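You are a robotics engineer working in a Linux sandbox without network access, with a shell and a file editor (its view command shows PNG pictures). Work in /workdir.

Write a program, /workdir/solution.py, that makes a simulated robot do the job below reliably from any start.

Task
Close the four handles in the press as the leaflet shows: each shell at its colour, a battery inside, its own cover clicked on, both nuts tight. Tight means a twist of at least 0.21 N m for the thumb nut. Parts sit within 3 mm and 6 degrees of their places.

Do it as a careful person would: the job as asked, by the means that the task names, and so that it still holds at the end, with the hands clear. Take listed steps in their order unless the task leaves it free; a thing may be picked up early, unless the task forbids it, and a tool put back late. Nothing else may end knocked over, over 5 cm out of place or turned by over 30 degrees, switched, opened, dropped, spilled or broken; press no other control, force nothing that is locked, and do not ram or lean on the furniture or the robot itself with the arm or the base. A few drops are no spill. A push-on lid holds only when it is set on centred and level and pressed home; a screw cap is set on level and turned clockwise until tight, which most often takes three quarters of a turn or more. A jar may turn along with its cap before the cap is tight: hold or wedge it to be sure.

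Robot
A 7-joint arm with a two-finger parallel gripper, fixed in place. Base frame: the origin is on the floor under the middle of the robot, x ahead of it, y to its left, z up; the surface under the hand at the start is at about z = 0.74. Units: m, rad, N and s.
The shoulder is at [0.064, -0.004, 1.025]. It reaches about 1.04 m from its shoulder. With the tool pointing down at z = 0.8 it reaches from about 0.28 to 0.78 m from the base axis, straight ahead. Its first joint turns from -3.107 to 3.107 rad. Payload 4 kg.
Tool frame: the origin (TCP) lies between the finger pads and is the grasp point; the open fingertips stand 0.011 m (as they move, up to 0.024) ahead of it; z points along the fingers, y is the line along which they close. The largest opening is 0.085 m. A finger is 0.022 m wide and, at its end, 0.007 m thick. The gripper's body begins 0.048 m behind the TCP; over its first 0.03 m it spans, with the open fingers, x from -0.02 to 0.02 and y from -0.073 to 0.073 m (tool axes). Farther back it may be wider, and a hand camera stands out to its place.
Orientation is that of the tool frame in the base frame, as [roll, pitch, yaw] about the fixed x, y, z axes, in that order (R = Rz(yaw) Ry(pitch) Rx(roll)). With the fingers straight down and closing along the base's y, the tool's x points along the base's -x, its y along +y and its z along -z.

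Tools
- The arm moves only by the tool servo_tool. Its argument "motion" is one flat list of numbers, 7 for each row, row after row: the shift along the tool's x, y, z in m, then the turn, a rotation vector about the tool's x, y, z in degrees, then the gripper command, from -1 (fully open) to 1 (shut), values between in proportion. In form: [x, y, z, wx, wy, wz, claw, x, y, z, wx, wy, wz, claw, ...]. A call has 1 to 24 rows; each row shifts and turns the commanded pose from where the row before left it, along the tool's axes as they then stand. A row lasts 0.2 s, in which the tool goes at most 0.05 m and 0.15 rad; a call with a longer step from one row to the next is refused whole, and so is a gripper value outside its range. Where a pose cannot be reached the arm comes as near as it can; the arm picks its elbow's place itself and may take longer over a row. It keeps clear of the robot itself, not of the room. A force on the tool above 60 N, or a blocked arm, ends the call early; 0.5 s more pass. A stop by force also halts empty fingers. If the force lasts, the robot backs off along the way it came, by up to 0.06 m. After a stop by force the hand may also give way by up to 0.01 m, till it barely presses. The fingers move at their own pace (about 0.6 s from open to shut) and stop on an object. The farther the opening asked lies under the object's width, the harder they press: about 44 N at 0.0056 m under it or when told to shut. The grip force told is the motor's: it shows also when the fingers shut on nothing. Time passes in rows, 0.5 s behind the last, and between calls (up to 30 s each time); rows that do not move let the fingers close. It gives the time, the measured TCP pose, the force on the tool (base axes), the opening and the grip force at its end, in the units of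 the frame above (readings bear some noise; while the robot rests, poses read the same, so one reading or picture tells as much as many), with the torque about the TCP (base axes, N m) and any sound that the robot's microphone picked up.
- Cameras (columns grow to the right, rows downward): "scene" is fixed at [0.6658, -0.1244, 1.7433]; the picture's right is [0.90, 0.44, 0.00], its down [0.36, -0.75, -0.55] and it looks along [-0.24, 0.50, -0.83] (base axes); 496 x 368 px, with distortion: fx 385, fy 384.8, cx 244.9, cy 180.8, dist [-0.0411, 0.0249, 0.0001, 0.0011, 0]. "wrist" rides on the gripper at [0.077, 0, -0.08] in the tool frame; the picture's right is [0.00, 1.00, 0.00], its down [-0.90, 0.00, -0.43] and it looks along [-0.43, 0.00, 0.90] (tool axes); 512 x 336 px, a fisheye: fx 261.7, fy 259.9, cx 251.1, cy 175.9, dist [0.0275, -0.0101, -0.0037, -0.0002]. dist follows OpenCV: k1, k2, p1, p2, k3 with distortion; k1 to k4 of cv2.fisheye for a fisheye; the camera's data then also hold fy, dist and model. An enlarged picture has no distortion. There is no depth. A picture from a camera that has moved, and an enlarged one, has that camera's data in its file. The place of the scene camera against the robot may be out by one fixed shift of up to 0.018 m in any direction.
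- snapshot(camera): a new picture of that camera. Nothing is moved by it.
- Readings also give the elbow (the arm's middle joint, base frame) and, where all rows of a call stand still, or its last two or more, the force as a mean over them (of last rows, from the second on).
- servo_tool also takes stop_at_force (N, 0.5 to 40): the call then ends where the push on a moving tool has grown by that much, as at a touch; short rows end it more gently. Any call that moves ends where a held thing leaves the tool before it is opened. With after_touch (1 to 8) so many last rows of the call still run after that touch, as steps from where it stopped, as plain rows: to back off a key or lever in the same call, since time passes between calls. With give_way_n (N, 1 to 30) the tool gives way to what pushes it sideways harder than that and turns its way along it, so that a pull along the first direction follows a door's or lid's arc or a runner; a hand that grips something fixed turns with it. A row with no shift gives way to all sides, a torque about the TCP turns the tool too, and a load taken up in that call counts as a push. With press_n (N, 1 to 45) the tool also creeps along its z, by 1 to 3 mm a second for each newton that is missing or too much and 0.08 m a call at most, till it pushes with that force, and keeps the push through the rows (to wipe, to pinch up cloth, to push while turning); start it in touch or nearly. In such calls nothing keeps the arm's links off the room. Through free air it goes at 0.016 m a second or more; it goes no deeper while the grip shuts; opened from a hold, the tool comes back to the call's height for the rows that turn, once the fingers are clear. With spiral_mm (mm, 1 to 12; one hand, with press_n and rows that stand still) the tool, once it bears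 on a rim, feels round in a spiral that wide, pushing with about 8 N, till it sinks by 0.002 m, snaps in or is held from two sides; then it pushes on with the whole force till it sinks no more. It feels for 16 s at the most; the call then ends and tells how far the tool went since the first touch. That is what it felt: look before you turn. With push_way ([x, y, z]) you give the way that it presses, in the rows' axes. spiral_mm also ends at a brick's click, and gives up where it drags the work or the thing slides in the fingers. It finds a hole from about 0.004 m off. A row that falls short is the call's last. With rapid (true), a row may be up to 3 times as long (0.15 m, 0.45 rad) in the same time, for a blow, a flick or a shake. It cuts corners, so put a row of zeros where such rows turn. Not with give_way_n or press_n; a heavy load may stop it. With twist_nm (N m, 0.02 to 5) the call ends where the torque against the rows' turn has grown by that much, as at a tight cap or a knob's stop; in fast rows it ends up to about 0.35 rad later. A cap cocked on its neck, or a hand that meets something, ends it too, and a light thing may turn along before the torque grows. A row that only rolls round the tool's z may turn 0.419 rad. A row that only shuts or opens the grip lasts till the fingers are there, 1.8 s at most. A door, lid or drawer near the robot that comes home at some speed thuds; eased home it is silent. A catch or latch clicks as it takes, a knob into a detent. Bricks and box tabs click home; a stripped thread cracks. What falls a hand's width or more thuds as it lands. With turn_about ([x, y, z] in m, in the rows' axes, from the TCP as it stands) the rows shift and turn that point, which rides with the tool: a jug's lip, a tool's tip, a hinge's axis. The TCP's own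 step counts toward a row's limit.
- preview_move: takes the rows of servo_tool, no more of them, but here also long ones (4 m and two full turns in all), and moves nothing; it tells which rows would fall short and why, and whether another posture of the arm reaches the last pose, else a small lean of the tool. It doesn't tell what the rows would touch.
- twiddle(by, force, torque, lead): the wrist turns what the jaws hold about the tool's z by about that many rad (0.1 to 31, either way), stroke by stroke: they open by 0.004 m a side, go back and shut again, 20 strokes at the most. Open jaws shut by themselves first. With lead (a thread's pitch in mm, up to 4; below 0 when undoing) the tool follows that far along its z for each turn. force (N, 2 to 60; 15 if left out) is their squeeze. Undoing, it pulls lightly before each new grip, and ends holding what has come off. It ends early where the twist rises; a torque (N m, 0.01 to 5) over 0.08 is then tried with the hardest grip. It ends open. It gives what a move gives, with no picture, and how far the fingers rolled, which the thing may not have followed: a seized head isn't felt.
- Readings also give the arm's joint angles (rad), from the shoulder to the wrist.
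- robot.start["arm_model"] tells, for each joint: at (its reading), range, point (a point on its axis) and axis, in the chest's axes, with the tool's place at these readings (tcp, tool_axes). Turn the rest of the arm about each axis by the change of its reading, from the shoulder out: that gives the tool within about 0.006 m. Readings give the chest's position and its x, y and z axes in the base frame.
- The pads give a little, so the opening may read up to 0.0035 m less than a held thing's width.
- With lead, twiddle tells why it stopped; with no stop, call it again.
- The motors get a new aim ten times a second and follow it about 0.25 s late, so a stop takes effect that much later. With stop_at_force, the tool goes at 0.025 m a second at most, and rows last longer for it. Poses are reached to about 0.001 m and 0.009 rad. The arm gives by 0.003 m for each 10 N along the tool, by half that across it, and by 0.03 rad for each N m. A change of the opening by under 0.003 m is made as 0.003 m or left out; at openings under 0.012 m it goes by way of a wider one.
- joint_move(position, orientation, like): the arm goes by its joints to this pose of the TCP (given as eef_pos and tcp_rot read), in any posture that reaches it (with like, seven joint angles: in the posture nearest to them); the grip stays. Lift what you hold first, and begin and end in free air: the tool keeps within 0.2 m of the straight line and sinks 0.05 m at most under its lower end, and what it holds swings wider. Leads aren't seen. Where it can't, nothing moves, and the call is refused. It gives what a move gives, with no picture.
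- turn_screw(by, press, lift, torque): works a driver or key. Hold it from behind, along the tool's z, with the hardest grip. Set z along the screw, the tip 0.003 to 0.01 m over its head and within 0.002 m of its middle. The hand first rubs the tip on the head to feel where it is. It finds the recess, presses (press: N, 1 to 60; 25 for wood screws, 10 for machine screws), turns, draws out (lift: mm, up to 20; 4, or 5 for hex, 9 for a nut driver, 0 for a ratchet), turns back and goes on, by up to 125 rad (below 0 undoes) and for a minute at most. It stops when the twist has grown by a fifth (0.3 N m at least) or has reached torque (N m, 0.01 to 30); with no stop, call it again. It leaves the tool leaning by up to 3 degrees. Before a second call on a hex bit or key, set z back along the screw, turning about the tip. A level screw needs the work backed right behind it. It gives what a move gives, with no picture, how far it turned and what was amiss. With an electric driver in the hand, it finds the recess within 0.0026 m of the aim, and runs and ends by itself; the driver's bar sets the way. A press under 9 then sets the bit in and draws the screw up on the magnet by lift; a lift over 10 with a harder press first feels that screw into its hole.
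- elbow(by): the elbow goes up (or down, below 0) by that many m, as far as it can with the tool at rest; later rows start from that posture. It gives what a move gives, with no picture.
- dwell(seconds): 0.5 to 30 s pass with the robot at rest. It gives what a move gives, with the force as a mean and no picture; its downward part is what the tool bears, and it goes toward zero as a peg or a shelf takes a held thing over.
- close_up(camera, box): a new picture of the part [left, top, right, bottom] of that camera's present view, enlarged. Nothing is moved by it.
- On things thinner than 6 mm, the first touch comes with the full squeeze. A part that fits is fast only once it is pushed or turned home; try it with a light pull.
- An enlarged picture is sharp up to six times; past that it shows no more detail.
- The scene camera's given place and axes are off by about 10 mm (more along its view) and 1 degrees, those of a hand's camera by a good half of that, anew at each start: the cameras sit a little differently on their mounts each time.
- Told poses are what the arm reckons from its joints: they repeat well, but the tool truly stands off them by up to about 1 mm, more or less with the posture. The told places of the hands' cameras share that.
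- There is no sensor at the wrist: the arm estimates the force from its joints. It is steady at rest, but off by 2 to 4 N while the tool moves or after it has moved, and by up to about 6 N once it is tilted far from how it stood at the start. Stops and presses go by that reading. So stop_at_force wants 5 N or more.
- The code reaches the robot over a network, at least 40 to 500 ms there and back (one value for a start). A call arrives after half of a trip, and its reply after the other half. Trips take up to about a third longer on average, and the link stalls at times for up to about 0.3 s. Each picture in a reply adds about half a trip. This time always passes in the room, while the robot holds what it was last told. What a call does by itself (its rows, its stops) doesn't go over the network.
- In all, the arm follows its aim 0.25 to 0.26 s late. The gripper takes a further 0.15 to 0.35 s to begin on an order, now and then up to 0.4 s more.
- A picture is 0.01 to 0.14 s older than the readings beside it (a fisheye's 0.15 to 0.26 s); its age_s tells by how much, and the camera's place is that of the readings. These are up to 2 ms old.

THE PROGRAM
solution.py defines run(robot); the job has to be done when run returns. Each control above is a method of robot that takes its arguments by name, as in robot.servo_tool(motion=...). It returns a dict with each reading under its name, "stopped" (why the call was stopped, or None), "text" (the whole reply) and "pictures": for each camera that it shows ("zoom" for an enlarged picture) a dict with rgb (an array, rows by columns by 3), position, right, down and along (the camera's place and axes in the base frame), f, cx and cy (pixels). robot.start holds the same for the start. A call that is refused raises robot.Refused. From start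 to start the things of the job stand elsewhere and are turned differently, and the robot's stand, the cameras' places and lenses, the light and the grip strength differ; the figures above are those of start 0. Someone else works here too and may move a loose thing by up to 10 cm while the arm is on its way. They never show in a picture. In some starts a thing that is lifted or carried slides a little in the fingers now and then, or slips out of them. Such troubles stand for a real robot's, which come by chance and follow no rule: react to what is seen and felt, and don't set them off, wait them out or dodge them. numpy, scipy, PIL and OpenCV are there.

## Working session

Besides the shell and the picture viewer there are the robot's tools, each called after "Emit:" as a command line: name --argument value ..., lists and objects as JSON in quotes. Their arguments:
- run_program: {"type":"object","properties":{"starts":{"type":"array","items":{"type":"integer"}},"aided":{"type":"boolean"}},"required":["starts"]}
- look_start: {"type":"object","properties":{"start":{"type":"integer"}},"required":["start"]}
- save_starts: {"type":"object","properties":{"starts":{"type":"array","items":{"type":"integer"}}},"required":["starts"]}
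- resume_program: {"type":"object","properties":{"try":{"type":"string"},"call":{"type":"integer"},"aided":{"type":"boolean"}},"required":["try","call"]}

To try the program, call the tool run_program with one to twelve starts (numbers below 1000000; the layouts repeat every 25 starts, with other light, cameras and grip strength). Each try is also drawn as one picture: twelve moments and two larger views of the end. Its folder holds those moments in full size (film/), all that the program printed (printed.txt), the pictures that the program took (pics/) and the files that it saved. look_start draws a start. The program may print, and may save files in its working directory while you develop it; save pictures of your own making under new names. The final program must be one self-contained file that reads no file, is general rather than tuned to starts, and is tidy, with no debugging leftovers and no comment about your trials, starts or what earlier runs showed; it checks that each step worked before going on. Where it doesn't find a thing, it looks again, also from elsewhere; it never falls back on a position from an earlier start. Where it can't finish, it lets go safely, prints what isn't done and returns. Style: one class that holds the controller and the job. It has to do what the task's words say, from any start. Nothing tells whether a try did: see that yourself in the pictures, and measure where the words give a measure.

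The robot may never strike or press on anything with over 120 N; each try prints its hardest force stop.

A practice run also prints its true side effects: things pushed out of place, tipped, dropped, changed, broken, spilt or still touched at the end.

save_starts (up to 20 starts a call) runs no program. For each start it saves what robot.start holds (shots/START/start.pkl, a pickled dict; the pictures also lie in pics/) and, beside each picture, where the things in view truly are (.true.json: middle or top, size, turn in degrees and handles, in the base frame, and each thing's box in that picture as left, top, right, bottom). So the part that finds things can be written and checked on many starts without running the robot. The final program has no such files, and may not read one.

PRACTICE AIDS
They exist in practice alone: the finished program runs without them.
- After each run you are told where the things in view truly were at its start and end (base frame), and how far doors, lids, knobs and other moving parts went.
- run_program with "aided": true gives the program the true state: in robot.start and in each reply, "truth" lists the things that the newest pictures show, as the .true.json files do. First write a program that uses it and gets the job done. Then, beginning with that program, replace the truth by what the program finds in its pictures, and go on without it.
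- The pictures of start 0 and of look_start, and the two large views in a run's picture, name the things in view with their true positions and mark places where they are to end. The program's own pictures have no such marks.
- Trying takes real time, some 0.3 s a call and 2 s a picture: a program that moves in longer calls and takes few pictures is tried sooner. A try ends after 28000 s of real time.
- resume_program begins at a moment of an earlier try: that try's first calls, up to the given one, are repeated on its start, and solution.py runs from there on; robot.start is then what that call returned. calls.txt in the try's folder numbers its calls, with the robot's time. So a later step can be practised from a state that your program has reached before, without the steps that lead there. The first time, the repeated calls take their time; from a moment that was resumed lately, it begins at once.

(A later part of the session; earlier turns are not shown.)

```bash
cd /workdir; wc -l src/*.py; cat src/a_geometry.py src/b_models.py
```

```text
   87 src/a_geometry.py
  108 src/b_models.py
  110 src/c_arm.py
  242 src/d_vision.py
  124 src/e_finding.py
   71 src/f_grasps.py
  596 src/g_job.py
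 1338 total
"""Closes four handles in the press: shells, batteries, covers, clamp bar and thumb nuts.

Lengths are in mm and angles in degrees, except joint angles. A pose is a 4 x 4 matrix.
A thing's frame lies in the middle of its underside, with x along it (toward the fork).
The press's frame lies in the middle of the plate's top, with x away from the colour labels.
"""
from functools import cache
from itertools import product, takewhile
from types import SimpleNamespace as Item

import cv2
import numpy as np
from numpy.linalg import inv, norm
from scipy.optimize import least_squares, linear_sum_assignment
from scipy.spatial.transform import Rotation


# ---------------------------------------------------------------- poses

def pose(x=0, y=0, z=0, rx=0, ry=0, rz=0):
    """A pose from a shift and a rotation vector; arrays give a stack of poses."""
    v = np.stack(np.broadcast_arrays(x, y, z, rx, ry, rz), -1).astype(float)
    T = np.tile(np.eye(4), v.shape[:-1] + (1, 1))
    T[..., :3, :3] = Rotation.from_rotvec(v[..., 3:], degrees=True).as_matrix()
    T[..., :3, 3] = v[..., :3]
    return T


def vector(T):
    """The shift and the rotation vector of a pose."""
    return np.r_[T[:3, 3], Rotation.from_matrix(T[:3, :3]).as_rotvec(degrees=True)]


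def moved(T, points):
    return np.asarray(points, float) @ np.swapaxes(T[..., :3, :3], -1, -2) + T[..., None, :3, 3]


def raised(T, height):
    return pose(z=height) @ T


def wrap(angle):
    return (angle + 180) % 360 - 180


def heading(T):
    return np.degrees(np.arctan2(T[1, 0], T[0, 0]))


def slant(T):
    """The angle between a pose's z axis and the vertical."""
    return np.degrees(np.arccos(min(abs(T[2, 2]), 1)))


def apart(A, B):
    """The level distance between two poses."""
    return norm(A[:2, 3] - B[:2, 3])


def rect(x0, x1, y0, y1, z):
    return np.array([[x0, y0, z], [x1, y0, z], [x1, y1, z], [x0, y1, z]], float)


def block(x0, x1, y0, y1, z0, z1):
    return np.vstack([rect(x0, x1, y0, y1, z0), rect(x0, x1, y0, y1, z1)])


def disc(x, y, z, radius):
    a = np.arange(20) * np.pi / 10
    return np.c_[x + radius * np.cos(a), y + radius * np.sin(a), np.full(len(a), z)]


def cylinder(x, y, z0, z1, radius):
    return np.vstack([disc(x, y, z0, radius), disc(x, y, z1, radius)])


def is_solid(points):
    return len(points) > 4 and np.ptp(points[:, 2]) > 0


def lattice(x0, x1, y0, y1, z0, z1, step):
    """Points on the faces of a block."""
    axes = [np.linspace(a, b, int(np.ceil(abs(b - a) / step)) + 1) for a, b in ((x0, x1), (y0, y1), (z0, z1))]
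    P = np.stack(np.meshgrid(*axes), -1).reshape(-1, 3)
    return P[((P == [x0, y0, z0]) | (P == [x1, y1, z1])).any(1)]


# ---------------------------------------------------------------- the things of the job
# A shape is a list of convex parts, each with the contrast that its outline shows.

BRIGHT, DARK, ANY, UNSEEN = 1, -1, 0, None
SIDES = (-1, 1)
TABLE_Z = 740
PLATE_HEIGHT = 13.6
NEST_Y = (-105, -35, 35, 105)
STUDS = ((-4, -158), (-4, 158))
STUD_HEIGHT = 60
PLATE = rect(-75, 75, -179, 179, 0)
LEAFLET = np.array([[0, -210, 0], [0, 210, 0], [193, 210, 265], [193, -210, 265]], float)


def label(y):
    return rect(-72.1, -55, y - 24, y + 24, 0)


def press_shape():
    shape = [(PLATE, BRIGHT)]
    shape += [(disc(62.1 * a, 166.3 * b, 0, 2), DARK) for a, b in product(SIDES, SIDES)]
    guide = ((0, 0), (6, 0), (6, 36), (3, 36), (0, 31.2))
    for y in NEST_Y:
        shape.append((label(y), ANY))
        for x, s in product((-34, 30), SIDES):
            shape.append((np.array([[x + 6 * e, y + s * (22.6 + d), z] for e in SIDES for d, z in guide]), DARK))
        for x, s, half in ((-45.1, -1, 12), (61.05, 1, 20)):
            shape.append((np.array([[x + s * d, y + half * e, z] for e in SIDES for d, z in guide]), DARK))
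        shape.append((np.vstack([block(38.45, 61, y - 10.5, y + 10.5, 0, 8), rect(41.5, 61, y - 7.5, y + 7.5, 12)]), DARK))
    for x, y in STUDS:
        shape += [(cylinder(x, y, 0, 36, 9), UNSEEN), (cylinder(x, y, 36, STUD_HEIGHT, 4), UNSEEN)]
    return shape


def shell_shape():
    parts = [rect(-52.5, -51.4, -19, 19, 27), rect(27.3, 28.55, -10.5, 10.5, 7.5), disc(12.2, 15.45, 16.5, 2)]
    for s in SIDES:
        parts += [rect(-49, 37, 20.4 * s, 21.9 * s, 27), disc(-47.7, 16.7 * s, 26, 2), disc(45.8, 16.4 * s, 17.5, 2.25),
                  rect(50.05, 51.6, 13 * s, 17 * s, 16.4), rect(44.5, 50, 11.8 * s, 12.95 * s, 16.4)]
    return [(part, BRIGHT) for part in parts]


def cover_shape():
    flank = ((22, 0), (22, 1.5), (20.7, 4.7), (17.6, 6))
    parts = [[[x, s * y, z] for s in SIDES for y, z in flank for x in (-51 + z / 15, 20.2)]]
    for s in SIDES:
        parts.append([[x, s * y, z] for y, z in flank + ((12.95, 6), (12.95, 0)) for x in (15, 45.6)]
                     + [[51.6, s * y, z] for y in (12.95, 22) for z in (0, 1.9)])
    return [(np.array(part, float), ANY) for part in parts]


def battery_shape():
    return [(rect(-18, 18, -10, 10, 24), BRIGHT)]


def bar_shape():
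    return [(rect(-174, 174, -11, 11, 17), BRIGHT)] + [(disc(158 * s, 0, 17, 5.1), DARK) for s in SIDES]


def nut_shape():
    return [(disc(0, 0, 17, 6.1), BRIGHT), (cylinder(0, 0, 3.5, 17, 16), DARK)]


PRESS = press_shape()

# size: length, width, height. turn: the turn after which it looks the same. stands: the heights over the table
# at which it is looked for. score, share: how well its outline must match.
KINDS = {
    'shell': Item(shape=shell_shape(), size=(105, 44, 27), turn=360, count=4, stands=(0,), score=0.2, share=0.72),
    'battery': Item(shape=battery_shape(), size=(53, 38, 24), turn=180, count=4, stands=(0,), score=0.6, share=0.93),
    'cover': Item(shape=cover_shape(), size=(103, 44, 6), turn=360, count=4, stands=(13, 0), score=0.65, share=0.6),
    'bar': Item(shape=bar_shape(), size=(348, 22, 17), turn=180, count=1, stands=(0,), score=0.25, share=0.75),
    'nut': Item(shape=nut_shape(), size=(32, 32, 17), turn=0, count=2, stands=(0,), score=0.3, share=0.8),
}
CLOSE_SHAPES = {'bar': [(rect(-174, 174, -11, 11, 17), ANY)],
                'nut': [(disc(0, 0, 17, 6.1), BRIGHT), (disc(0, 0, 17, 4.35), DARK)]}
HUES = {'blue': 208, 'yellow': 50, 'green': 146, 'pink': 338}
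SHELL_IN_NEST, BATTERY_IN_SHELL, COVER_ON_SHELL = pose(8.7), pose(-17.6, 0, 1.6), pose(-2.6, 0, 27.2)
BAR_ON_STUDS = pose(-4, 0, 34, rz=90)
NUT_ON_TIP, NUT_ON_BAR = 58.7, 50.4
NUT_TORQUE = 0.32


def close_shape(kind):
    return CLOSE_SHAPES.get(kind, KINDS[kind].shape)


def body(kind, T=np.eye(4), margin=0):
    """The corners of a convex body that holds a thing."""
    length, width, height = KINDS[kind].size
    x, y = length / 2 + margin, width / 2 + margin
    return moved(T, cylinder(0, 0, 0, height, x) if kind == 'nut' else block(-x, x, -y, y, 0, height))


def press_bodies(T):
    return [moved(T, points) for points, _ in PRESS if is_solid(points) or points is PLATE]


def leaflet_bodies(T):
    """The leaning leaflet as a flight of steps."""
    return [moved(T, rect(193 * k / 60, 230, -210, 210, 265 * (k + 1) / 60)) for k in range(60)]


def rest_bodies(cover):
    """The part of the cover rest that lies under one cover: the board and two rails."""
    return [moved(cover, rect(x0, x1, -38, 38, z)) for x0, x1, z in ((-72, 72, -9), (-34, -26, 0), (29, 37, 0))]
```

```bash
cd /workdir; cat src/c_arm.py src/d_vision.py
```

```text
# ---------------------------------------------------------------- the arm and its hand

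DOWN = pose(rx=180)
CAMERA_PLACE = np.array([77, 0, -80])
FULLY_OPEN = 85
ROW_SHIFT, ROW_TURN = 46, 8
GRID_CORNER, GRID_SIZE = np.array([-550, -800]), (1200, 1600)


def fingertip(opening):
    """How far the fingertips stand ahead of the TCP."""
    return 24 - 57.15 * (0.996 - np.sqrt(1 - (opening / 114.3 - 0.09) ** 2))


def finger_blocks(opening):
    y, z = opening / 2, fingertip(opening)
    links = ((11, 0, 7, 0, 8), (11, 0, 11, 8, 36), (19, -1, 13, 35, 70), (13, 13, 32, 42, 70))
    return [(-x, x, s * (y + y0), s * (y + y1), z - z1, z - z0) for s in SIDES for x, y0, y1, z0, z1 in links]


@cache
def hand_points(opening, step):
    """Points on the fingers, the gripper's body, the cameras and the wrist, in the tool's frame."""
    bulk = ((-20, 20, -73, 73, -78, -48), (-46, 46, -46, 46, -260, -78), (46, 104, -24, 24, -125, -66),
            (-72, -46, -26, 26, -135, -88), (46, 85, -52, 52, -215, -140))
    return np.vstack([lattice(*b, step) for b in finger_blocks(opening)] + [lattice(*b, 16) for b in bulk])


def arm_measures(start):
    model = start['arm_model']
    joints = 1000 * np.array([*model['point'], model['tcp']])
    shoulder = 1000 * np.array(start['chest position']) + [joints[0, 0], joints[0, 1], joints[1, 2]]
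    return Item(shoulder=shoulder, lengths=norm(np.diff(joints[1::2], axis=0), axis=1))


def joint_angles(arm, T):
    """The joint angles that put the tool at T with the elbow up."""
    upper, fore, hand = arm.lengths
    wrist = T[..., :3, 3] - hand * T[..., :3, 2] - arm.shoulder
    reach = norm(wrist, axis=-1)
    turn = np.arctan2(wrist[..., 1], wrist[..., 0])
    bend = np.arccos(np.clip((reach ** 2 - upper ** 2 - fore ** 2) / (2 * upper * fore), -1, 1))
    lean = np.arccos(wrist[..., 2] / reach) - np.arctan2(fore * np.sin(bend), upper + fore * np.cos(bend))
    M = pose(ry=-np.degrees(lean + bend)) @ pose(rz=-np.degrees(turn)) @ T @ pose(rz=180)
    sign = np.where(M[..., 0, 2] < 0, -1, 1)
    return np.stack([turn, lean, 0 * turn, bend, -np.arctan2(sign * M[..., 1, 2], sign * M[..., 0, 2]),
                     sign * np.arccos(np.clip(M[..., 2, 2], -1, 1)),
                     -np.arctan2(sign * M[..., 2, 1], -sign * M[..., 2, 0])], -1)


def reachable(arm, T, slack=0):
    q = abs(joint_angles(arm, T))
    return ((q[..., 3] > 0.4 - slack) & (q[..., 3] < 2.47 + slack / 4) & (q[..., 4] < 1.2 + 2 * slack)
            & (q[..., 5] < 1.9 + slack / 2) & (q[..., 6] < 2.75 + slack))


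def bearing(arm, T):
    return np.degrees(np.arctan2(T[1, 3] - arm.shoulder[1], T[0, 3] - arm.shoulder[0]))


def route(arm, A, B, lift=0, pull=0):
    """The way of the tool from A to B, bowed upward and toward the robot, as a function of 0 to 1.

    The tool turns the way round that the last joint allows."""
    def split(T):
        axis = np.cross([0, 0, -1], T[:3, 2])
        tilt = axis * slant(T) / max(norm(axis), 1e-9)
        return tilt, heading(pose(0, 0, 0, *-tilt) @ T)

    (tilt_a, yaw_a), (tilt_b, yaw_b) = split(A), split(B)
    turn = wrap(yaw_b - yaw_a)
    if abs(turn) > 20:
        turn = wrap(yaw_b - bearing(arm, B)) - wrap(yaw_a - bearing(arm, A)) + wrap(bearing(arm, B) - bearing(arm, A))
    inward = (arm.shoulder - (A[:3, 3] + B[:3, 3]) / 2) * [1, 1, 0]
    bow = pull * inward / norm(inward) + [0, 0, lift]

    def at(s):
        place = A[:3, 3] + np.outer(s, B[:3, 3] - A[:3, 3]) + np.outer(1 - (2 * s - 1) ** 6, bow)
        return pose(*place.T, *(tilt_a + np.outer(s, tilt_b - tilt_a)).T) @ pose(rz=yaw_a + s * turn) @ DOWN
    return at


def waypoints(way, shift=ROW_SHIFT, turn=ROW_TURN):
    """Poses along a way, one for each row, with a soft start and a soft end."""
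    s = np.linspace(0, 1, 200)
    T = way(s)
    steps = inv(T[:-1]) @ T[1:]
    turns = np.degrees(Rotation.from_matrix(steps[:, :3, :3]).magnitude())
    effort = np.r_[0, np.cumsum(np.maximum(norm(steps[:, :3, 3], axis=1) / shift, turns / turn) + 1e-9)]
    rows = np.arange(np.ceil(effort[-1] + 1.6))
    done = np.cumsum(np.minimum(np.minimum(rows, rows[::-1]) * 0.4 + 0.4, 1))
    return way(np.interp(done / done[-1] * effort[-1], effort, s))


def height_map(frame, bodies, margin):
    """The heights of convex bodies, widened by a margin, on a grid of 1 mm in the press's frame."""
    heights = np.full(GRID_SIZE, -PLATE_HEIGHT, np.float32)
    for points in sorted((moved(inv(frame), points) for points in bodies), key=lambda points: points[:, 2].max()):
        hull = cv2.convexHull(np.int32(np.rint(16 * (points[:, :2] - GRID_CORNER)[:, ::-1])))
        cv2.fillConvexPoly(heights, hull, float(points[:, 2].max()), shift=4)
    return Item(frame=frame, heights=cv2.dilate(heights, cv2.getStructuringElement(cv2.MORPH_ELLIPSE, (2 * margin + 1,) * 2)))


def headroom(ground, T, points):
    """How far the points of a body at pose T stay above a height map."""
    P = moved(inv(ground.frame) @ T, points)
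    cell = np.clip(np.rint(P[..., :2] - GRID_CORNER).astype(int), 0, np.subtract(GRID_SIZE, 1))
    return (P[..., 2] - ground.heights[cell[..., 0], cell[..., 1]]).min(-1)


# ---------------------------------------------------------------- pictures

def make_view(picture, mount=np.eye(4)):
    """A picture in linear light (red, green, blue and their maximum) with its camera's pose."""
    told = pose(*1000 * np.asarray(picture['position']))
    told[:3, :3] = Rotation.from_matrix(np.c_[picture['right'], picture['down'], picture['along']]).as_matrix()
    light = (picture['rgb'].astype(np.float32) / 255) ** 2.2
    hidden = np.pad(np.zeros(np.subtract(light.shape[:2], 8), np.uint8), 4, constant_values=1)
    if picture.get('model') == 'fisheye':
        rows, columns = np.indices(hidden.shape)
        hidden[np.hypot(columns - picture['cx'], rows - picture['cy']) > 1.03 * picture['f']] = 1
    return Item(lens=picture, told=told, pose=told @ mount, light=np.dstack([light, light.max(2)]), hidden=hidden)


def remounted(view, mount):
    return Item(**{**vars(view), 'pose': view.told @ mount})


def pixels(lens, local):
    """Where points, given in a camera's frame, lie in its picture."""
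    x, y, z = np.moveaxis(local, -1, 0)
    if lens.get('model') == 'fisheye':
        radius = np.hypot(x, y) + 1e-9
        angle = np.minimum(np.arctan2(radius, z), 1.5)
        scale = angle * np.polyval([*lens['dist'][::-1], 1], angle ** 2) / radius
        x, y = x * scale, y * scale
    else:
        z = np.maximum(z, np.hypot(x, y) / 5 + 1e-9)
        x, y = x / z, y / z
        if lens.get('model'):
            k1, k2, p1, p2, k3 = lens['dist']
            r2 = x * x + y * y
            gain = np.polyval([k3, k2, k1, 1], r2)
            x, y = x * gain + 2 * p1 * x * y + p2 * (r2 + 2 * x * x), y * gain + p1 * (r2 + 2 * y * y) + 2 * p2 * x * y
    return np.stack([lens['f'] * x + lens['cx'], lens.get('fy', lens['f']) * y + lens['cy']], -1) - 0.5


def project(view, points):
    return pixels(view.lens, moved(inv(view.pose), points))


def sample(image, uv, how=cv2.INTER_LINEAR):
    """An image's values at a grid of pixel positions."""
    return cv2.remap(image, uv.astype(np.float32), None, how, borderMode=cv2.BORDER_REPLICATE)


def covered(mask, uv):
    return sample(mask, uv[None], cv2.INTER_NEAREST)[0] > 0


def pixel_size(view, T):
    return norm(T[:3, 3] - view.pose[:3, 3]) / view.lens['f']


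def outline(view, points, T, step):
    """A closed chain of points round the outline of a convex part at pose T, in the part's frame."""
    if is_solid(points):
        local = moved(inv(view.pose) @ T, points)
        flat = local[:, :2] / np.maximum(local[:, 2:], 1)
        points = points[cv2.convexHull(flat.astype(np.float32), returnPoints=False)[:, 0]]
    ends = np.roll(points, -1, 0)
    counts = np.maximum(norm(ends - points, axis=1) / step, 1).astype(int)
    side = np.repeat(np.arange(len(points)), counts)
    along = (np.arange(len(side)) - (np.cumsum(counts) - counts)[side]) / counts[side]
    return points[side] + (ends - points)[side] * along[:, None]


def fill(mask, uv):
    cv2.fillPoly(mask, [np.rint(16 * uv).astype(np.int32)], 1, shift=4)


def without(view, bodies):
    """The same view with all that lies in line with these convex bodies left out."""
    hidden = view.hidden.copy()
    for points in bodies:
        fill(hidden, project(view, outline(view, points, np.eye(4), 8)))
    return Item(**{**vars(view), 'hidden': hidden})


def share_in_view(view, points):
    return 1 - covered(view.hidden, project(view, points)).mean()


def colour_at(view, points):
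    """The middle colour, in linear light, of those of the points that show."""
    uv = project(view, points)
    shown = ~covered(view.hidden, uv)
    return np.median(sample(view.light, uv[None])[0, shown if shown.any() else slice(None), :3], 0)


def tint(colour):
    """Hue, saturation and value."""
    return cv2.cvtColor(np.float32([[colour]]) ** (1 / 2.2), cv2.COLOR_RGB2HSV)[0, 0]


# ---------------------------------------------------------------- fitting shapes to pictures

def edge_points(view, shape, T, spacing=4):
    """Points on a shape's outlines that should show, with their normals in the picture."""
    solids, rows = view.hidden.copy(), []
    top = max(points[:, 2].max() for points, _ in shape)
    for points, contrast in shape:
        chain = outline(view, points, T, spacing * pixel_size(view, T))
        uv = project(view, moved(T, chain))
        if is_solid(points):
            fill(solids, uv)
        if contrast is not UNSEEN:
            along = np.roll(uv, -1, 0) - uv
            turn = np.sign(np.sum(uv[:, 0] * along[:, 1] - uv[:, 1] * along[:, 0]))
            normal = turn * along[:, ::-1] * [1, -1] / (norm(along, axis=1)[:, None] + 1e-9)
            marks = np.tile([contrast, is_solid(points), points[:, 2].min() == top], (len(uv), 1))
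            rows.append(np.c_[(chain + np.roll(chain, -1, 0)) / 2, uv + along / 2, normal, marks])
    rows = np.vstack(rows)
    uv, normal, solid, on_top = rows[:, 3:5], rows[:, 5:7], rows[:, 8] > 0, rows[:, 9] > 0
    inner, outer = uv - 2 * normal, uv + 2.5 * normal
    unseen = (covered(view.hidden, inner) | covered(view.hidden, outer)
              | ~on_top & (covered(solids, outer) | ~solid & covered(solids, inner)))
    rows = rows[~unseen]
    return Item(points=rows[:, :3], normal=rows[:, 5:7], contrast=rows[:, 7], shown=1 - unseen.mean())


def edge_strength(rise, contrast):
    """How well outward changes of colour agree with the contrast that is expected."""
    return np.where(contrast == ANY, norm(rise[..., :3], axis=-1) / 1.5, -contrast * rise[..., 3])


def nearest_edges(view, edges, T, reach):
    """Where the best edge lies on each point's normal, within reach pixels, and whether there is one."""
    uv, normal = project(view, moved(T, edges.points)), edges.normal
    offsets = np.arange(-reach - 2.5, reach + 2.6, 0.25)
    line = uv[:, None] + normal[:, None] * offsets[:, None]
    profile = sum(sample(view.light, line + side * normal[:, None, ::-1] * [1, -1], cv2.INTER_CUBIC) for side in (-1, 0, 1))
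    profile = cv2.GaussianBlur(profile / 3, (17, 1), 2.8)
    strength = edge_strength(2 * (profile[:, 2:] - profile[:, :-2]), edges.contrast[:, None])[:, 8:-8]
    offsets, level = offsets[10:-10], profile[:, 10:-10, 3]
    before, middle, after = strength[:, :-2], strength[:, 1:-1], strength[:, 2:]
    peaks = (middle > before) & (middle >= after) & (middle > 0.025 * (level + 0.03))
    best = np.arange(len(uv)), (peaks * middle / (level + 0.03) / (1 + (offsets / reach) ** 2)).argmax(1)
    shift = 0.125 * (before - after)[best] / np.minimum((before - 2 * middle + after)[best], -1e-9)
    return uv + normal * (offsets[best[1]] + shift)[:, None], peaks[best]


def rough_fit(views, shape, T, spread, blurs=(3, 2, 1.2), tries=1500, pivot=np.eye(4)):
    """Tries poses round T, in ever smaller spreads, for the one whose outlines lie best on edges.

    The spread is given for shifts along and turns about the axes of the pivot, a frame on the shape."""
    random, best = np.random.default_rng(0), np.zeros(6)

    def at(v):
        return T @ pivot @ pose(*v) @ inv(pivot)

    for stage, blur in enumerate(blurs):
        steps = best + random.uniform(-1, 1, (tries, 6)) * spread / 3 ** stage
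        steps[0], score = best, 0
        for view in views:
            edges = edge_points(view, shape, at(best), 8)
            if len(edges.points):
                soft = np.log(cv2.GaussianBlur(view.light, (0, 0), blur) + 0.02)
                uv = project(view, moved(at(steps.T), edges.points))
                rise = sample(soft, uv + blur * edges.normal) - sample(soft, uv - blur * edges.normal)
                score = score + np.tanh(edge_strength(rise, edges.contrast) / 0.25).sum(1)
        best = steps[np.argmax(score)]
    return at(best)


def fine_fit(views, shape, T, spread, reaches=(4, 2.5, 2), pivot=np.eye(4), mount_spread=np.zeros(6)):
    """Least-squares fit of a shape's pose, and of the camera's mount if that has a spread.

    Gives the pose, the mount's correction, the share of outline points that lie on an edge
    and the share that could be seen."""
    scale = np.r_[spread, mount_spread].astype(float)
    free, v, share, shown = np.flatnonzero(scale), np.zeros(12), 0, 0

    def at(v):
        return T @ pivot @ pose(*v[:6]) @ inv(pivot)

    def misfit(v, matches):
        T_now, mount = at(v), pose(*v[6:])
        return np.concatenate([np.sum((pixels(view.lens, moved(inv(view.pose @ mount) @ T_now, points)) - uv) * normal, 1)
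                               for view, points, uv, normal in matches])

    for reach in reaches:
        matches, expected, shown = [], 0, 0
        for view in views:
            turned = Item(**{**vars(view), 'pose': view.pose @ pose(*v[6:])})
            edges = edge_points(turned, shape, at(v))
            if len(edges.points):
                uv, found = nearest_edges(turned, edges, at(v), reach)
                matches.append((view, edges.points[found], uv[found], edges.normal[found]))
                expected, shown = expected + len(found), max(shown, edges.shown)
        if sum(len(match[1]) for match in matches) < 8:
            share = 0
            break
        errors = misfit(v, matches)
        slopes = np.array([(misfit(v + 0.01 * np.eye(12)[i], matches) - errors) / 0.01 for i in free]).T
        change, prior = np.zeros(len(free)), 1 / scale[free] ** 2
        for width in np.geomspace(reach / 2, reach / 5, 6):
            weighted = slopes.T / (1 + ((errors + slopes @ change) / width) ** 2)
            change = -np.linalg.solve(weighted @ slopes + np.diag(prior), weighted @ errors + prior * v[free])
        v[free] += change
        share = np.sum(abs(errors + slopes @ change) < 0.6 * reach) / expected
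    return Item(pose=at(v), mount=pose(*v[6:]), share=share, shown=shown)


def proposals(view, shape, turn, window, half, step, count):
    """The poses, level with a square window, at which a shape seen from above lies best on edges.

    The flux of the picture's unit gradients through an outline is the sum of their divergence
    inside it, so one correlation scores all places for one turn."""
    top = max(points[:, 2].max() for points, _ in shape)
    radius = int(max(norm(points[:, :2], axis=1).max() for points, _ in shape) / step) + 3
    axis = np.arange(-half, half + step, step)
    x, y = np.meshgrid(axis, axis)
    uv = project(view, moved(window, np.c_[x.ravel(), y.ravel(), np.full(x.size, top)])).reshape(x.shape + (2,))
    blur = max(0.4 * step / pixel_size(view, window), 0.3)
    image = np.log(cv2.GaussianBlur(sample(cv2.GaussianBlur(view.light[..., 3], (0, 0), blur), uv), (0, 0), 0.6) + 0.02)
    gy, gx = np.gradient(image)
    gain = (sample(view.hidden, uv, cv2.INTER_NEAREST) == 0) / np.sqrt(gx ** 2 + gy ** 2 + 0.06 ** 2)
    flux = np.float32(-np.gradient(gx * gain, axis=1) - np.gradient(gy * gain, axis=0))

    size, centre = 8 * (2 * radius + 1), 8 * radius + 3.5
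    layers = np.zeros((2, size, size), np.uint8)
    for points, contrast in shape:
        fill(layers[int(contrast == DARK)], cv2.convexHull(np.float32(points[:, :2] * 8 / step + centre))[:, 0])
    drawing = np.float32(layers[0]) - layers[1]
    length = np.hypot(*np.gradient(cv2.GaussianBlur(drawing, (0, 0), 1))).sum() / 8
    angles = np.linspace(0, turn, max(int(turn * radius / 100), 1), endpoint=False)
    score, angle_at = np.full(flux.shape, -1, np.float32), np.zeros(flux.shape)
    for angle in angles:
        turned = cv2.warpAffine(drawing, cv2.getRotationMatrix2D((centre, centre), -angle, 1), (size, size))
        kernel = cv2.resize(turned, (size // 8, size // 8), interpolation=cv2.INTER_AREA) / length
        now = cv2.filter2D(flux, -1, kernel, borderType=cv2.BORDER_CONSTANT)
        angle_at[now > score] = angle
        score = np.maximum(score, now)
    found = []
    for _ in range(count):
        at = np.unravel_index(score.argmax(), score.shape)
        found.append((score[at], window @ pose(x[at], y[at], rz=angle_at[at])))
        score[np.hypot(x - x[at], y - y[at]) < 20] = -1
    return found
```

```bash
cd /workdir; cat src/e_finding.py src/f_grasps.py
```

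```text
# ---------------------------------------------------------------- finding things

def level(T):
    return pose(*T[:3, 3], rz=heading(T))


def refit_press(view, T, spread):
    """The press's pose in one picture, from a guess that may be some way off."""
    T = rough_fit([view], PRESS, T, np.array([spread, spread, 1.5 * spread, 0, 0, spread / 4]), tries=400)
    return fine_fit([view], PRESS, T, [5, 5, 10, 1, 1, 2])


def find_press(view, window, half):
    """The press's pose if it shows in this window of a picture."""
    for _, T in proposals(view, [(PLATE, BRIGHT)], 180, window, half, 7, 5):
        fit = max((refit_press(view, T @ pose(rz=turn), 12) for turn in (0, 180)), key=lambda fit: fit.share)
        if fit.share > 0.82 and fit.shown > 0.3:
            return level(fit.pose)
    return None


def calibrate(views, press):
    """The wrist camera's true seat and the press's pose, from views of the press in several postures."""
    fits = [(view, refit_press(view, press, 16)) for view in views]
    fits = [(view, inv(view.pose) @ fit.pose) for view, fit in fits if fit.share > 0.7]
    if len(fits) < 4:
        return None

    def misfit(v):
        truly = moved(press @ pose(*v[:3], rz=v[3]), PLATE)
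        return np.r_[np.ravel([moved(view.told @ pose(*v[4:]) @ seen, PLATE) - truly for view, seen in fits]), v[4:] / 20]

    v = least_squares(misfit, np.zeros(10), loss='soft_l1').x
    views = [remounted(view, pose(*v[4:])) for view, _ in fits]
    fit = fine_fit(views, PRESS, press @ pose(*v[:3], rz=v[3]), [5, 5, 5, 0, 0, 2], mount_spread=[5, 5, 5, 1, 1, 1])
    return Item(press=fit.pose, mount=pose(*v[4:]) @ fit.mount) if fit.share > 0.75 else None


def find_leaflet(views, press):
    """The pose of the leaflet, which stands behind the press, and whether it was made out."""
    shape, guess = [(LEAFLET, BRIGHT)], press @ pose(170, 0, -PLATE_HEIGHT)
    views = [without(view, [moved(press, block(-75, 75, -179, 179, -PLATE_HEIGHT, 36))]) for view in views]
    T = rough_fit(views, shape, guess, np.array([70, 130, 0, 0, 0, 22]), blurs=(8, 4, 2), tries=2500)
    fit = fine_fit(views, shape, T, [10, 10, 0, 0, 0, 3])
    return fit.pose if fit.share > 0.5 else None


def hue_gap(a, b):
    return abs(wrap(a - b))


def patch(view, T, x0, x1, y0, y1, z):
    """Hue, saturation and value of a level rectangle on a thing."""
    return tint(colour_at(view, moved(T, lattice(x0, x1, y0, y1, z, z, min(x1 - x0, y1 - y0) / 3))))


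def read_labels(views, press):
    """The colours of the four nests."""
    gaps = np.zeros((len(NEST_Y), len(HUES)))
    for view, (nest, y) in product(views, enumerate(NEST_Y)):
        hue, saturation, _ = patch(view, press, -70, -62, y - 22, y + 22, 0)
        gaps[nest] += saturation * hue_gap(hue, np.array(list(HUES.values())))
    return [list(HUES)[k] for k in linear_sum_assignment(gaps)[1]]


def colour_of(view, kind, T):
    """The name of a thing's colour, or None if the colours there don't suit its kind."""
    if kind in ('shell', 'cover'):
        hue, saturation, _ = patch(view, T, -45, 15, -20, 20, KINDS[kind].size[2])
        name = min(HUES, key=lambda name: hue_gap(hue, HUES[name]))
        return name if saturation > 0.1 and hue_gap(hue, HUES[name]) < 40 else None
    if kind == 'battery':
        _, saturation, value = patch(view, T, -17, 17, -9, 9, 24)
        rim = [patch(view, T, -18, 18, y - 1, y + 1, 24)[2] for y in (-13.5, 13.5)]
        return 'black' if saturation < 0.25 and max(rim) < 0.9 * value and min(rim) < 0.75 * value else None
    if kind == 'bar':
        hue, saturation, value = patch(view, T, -140, 140, -7, 7, 17)
        ends = [s for s in SIDES if share_in_view(view, moved(T, disc(158 * s, 0, 17, 11))) == 1]
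        holes = [patch(view, T, 158 * s - 2, 158 * s + 2, -2, 2, 17)[2] < 0.8 * value for s in ends]
        return 'red' if hue_gap(hue, 3) < 15 and saturation > 0.4 and holes and all(holes) else None
    ring, top = (tint(colour_at(view, moved(T, disc(0, 0, 17, radius)))) for radius in (5, 11))
    return 'black' if hue_gap(ring[0], 42) < 25 and ring[1] > 0.15 and top[1] < 0.3 and top[2] < 1.1 * ring[2] else None


def obliqueness(view, T):
    return np.degrees(np.arctan2(apart(view.pose, T), view.pose[2, 3] - T[2, 3]))


def lying_spread(kind, shift, height, turn):
    """The spread of the pose of a thing that lies level."""
    return np.array([shift, shift, height, 0, 0, turn * {'nut': 0, 'bar': 0.3}.get(kind, 1)])


def follow(view, thing):
    """The fit of a thing that is looked for where it was last seen."""
    shape = KINDS[thing.kind].shape
    spread = lying_spread(thing.kind, 3, 0, 2) + [5 * (thing.kind == 'bar'), 0, 0, 0, 0, 0]
    T = rough_fit([view], shape, thing.pose, spread, blurs=(1.5, 1), tries=300)
    return fine_fit([view], shape, T, lying_spread(thing.kind, 3, 0.4, 2), reaches=(2.5, 2))


def find_things(view, kind, window, half):
    """The things of one kind that lie in a square window of the table."""
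    spec, found = KINDS[kind], []
    step = max(pixel_size(view, window), 2.5 if kind == 'bar' else 1.2)
    offers = [offer for height in spec.stands
              for offer in proposals(view, spec.shape, spec.turn, raised(window, height), half, step, 3 * spec.count + 3)]
    for score, T in sorted(offers, key=lambda offer: -offer[0]):
        if score < spec.score or obliqueness(view, T) > 45 or any(apart(T, t.pose) < spec.size[0] / 3 for t in found):
            continue
        fits = []
        for turn in (0, 180) if spec.turn == 360 else (0,):
            spread = lying_spread(kind, 2, 0, 3) + [spec.size[0] / 5, 0, 0, 0, 0, 0]
            start = rough_fit([view], spec.shape, T @ pose(rz=turn), spread, blurs=(1.2, 0.8), tries=400)
            fits.append(fine_fit([view], spec.shape, start, lying_spread(kind, 3, 0.4, 3), reaches=(2.5, 2)))
        fit = max(fits, key=lambda fit: fit.share)
        colour = colour_of(view, kind, fit.pose)
        if colour and fit.share > spec.share and fit.shown > (0.4 if kind == 'bar' else 0.85 if kind == 'battery' else 0.65):
            found.append(Item(kind=kind, colour=colour, pose=fit.pose, blur=pixel_size(view, fit.pose) / fit.shown ** 2,
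                              state='loose', spoilt=[]))
            view = without(view, [body(kind, fit.pose)])
    return found


# ---------------------------------------------------------------- ways to take hold

APPROACH = 60
HOLE_IN_SIGHT = 80


def grasp(x, y, height, turn, pitch, width, opening, cost, final):
    """A hold with the lowest corner of the fingertips at this height on the thing.

    A pitch lifts the camera's side of the hand. Only a final hold may bring a thing to its place."""
    middle = height + 11 * abs(np.sin(np.radians(pitch)))
    T = pose(x, y, middle, rz=turn) @ pose(ry=-pitch) @ DOWN @ pose(z=-fingertip(width))
    return Item(pose=T, height=height, width=width, opening=opening, final=final,
                cost=cost + abs(pitch) / 8 + max(20 + width - opening, 0) / 8)


@cache
def grasps(kind):
    """All holds on a kind of thing, the best first."""
    pitches = (0, 8, -8, 15, 22, 30, 38)
    holds = []
    if kind == 'shell':
        for x, height, turn, pitch, opening in product((-10, -20, -32, -40, 2, 14, 25), (9, 13, 16.5, 19), (0, 180),
                                                       pitches, (64, 56, 51)):
            holds.append(grasp(x, 0, height, turn, pitch, 44, opening, abs(x + 10) / 15 + (height - 9) ** 2 / 25 + turn / 90,
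                               pitch < 20 and turn == 0))
        for pitch, turn in product(pitches[:-1], (0, 180)):
            shift = 6 * np.tan(np.radians(pitch)) * (1 - turn / 90)
            holds.append(grasp(-51.8, shift, 15, turn + 90, pitch, 1.5, 14, 6, False))
            holds += [grasp(x + shift, 21.2 * s, 15, turn, pitch, 1.5, 14, 7, False) for x, s in product((-10, -25), SIDES)]
    elif kind == 'battery':
        for x, height, turn, pitch, opening in product((0, -9, 9), (12, 16), (0, 180), pitches, (58, 50, 45)):
            holds.append(grasp(x, 0, height, turn, pitch, 38, opening, abs(x) / 6 + (height - 12) / 2, pitch < 20))
        for y, height, turn, pitch, opening in product((0, -6, 6), (12, 16), (-90, 90), pitches, (73, 65, 60)):
            holds.append(grasp(0, y, height, turn, pitch, 53, opening, 1 + abs(y) / 6 + (height - 12) / 2, False))
    elif kind == 'cover':
        for x, height, turn, pitch, opening in product((-5, -12, 4, -20), (-2, 0.6), (0, 180), pitches[:-2], (62, 55, 51)):
            holds.append(grasp(x, 0, height, turn, pitch, 44, opening, abs(x + 5) / 10 + 2 * (height > 0) + turn / 90,
                               turn == 0))
    elif kind == 'bar':
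        for x, turn, opening in product((0, -12, 12, -25, 25), (0, 180), (42, 32)):
            holds.append(grasp(x, 0, 5, turn, 0, 22, opening, abs(x) / 5, True))
    else:
        for turn, height, pitch, opening in product(range(0, 360, 15), (3, 7), pitches, (52, 42)):
            holds.append(grasp(0, 0, height, turn, pitch, 32, opening, (height - 3) / 2, pitch == 0))
    return sorted(holds, key=lambda hold: hold.cost)


def alike(kind, T):
    """The poses in which a thing looks as it does at T."""
    return T @ pose(rz=np.arange(0, 360, KINDS[kind].turn or 15))


def workable(arm, T):
    """Whether the tool reaches T and can come down to it from above."""
    return reachable(arm, T) & reachable(arm, raised(T, APPROACH))


def twist_cost(arm, T):
    return (joint_angles(arm, T)[..., 6] / 2) ** 2


def hand_clears(ground, T, hold, opening):
    return all(headroom(ground, T, hand_points(span, 4)) > 0.5 for span in (hold.width, opening))


def release_pose(kind, place, hold):
    """The tool's pose for letting go. A battery is let go with the fingertips just over the shell's rim."""
    return raised(place @ hold, max(26.5 - moved(hold, hand_points(38, 4))[:, 2].min(), 0) if kind == 'battery' else 0)
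```

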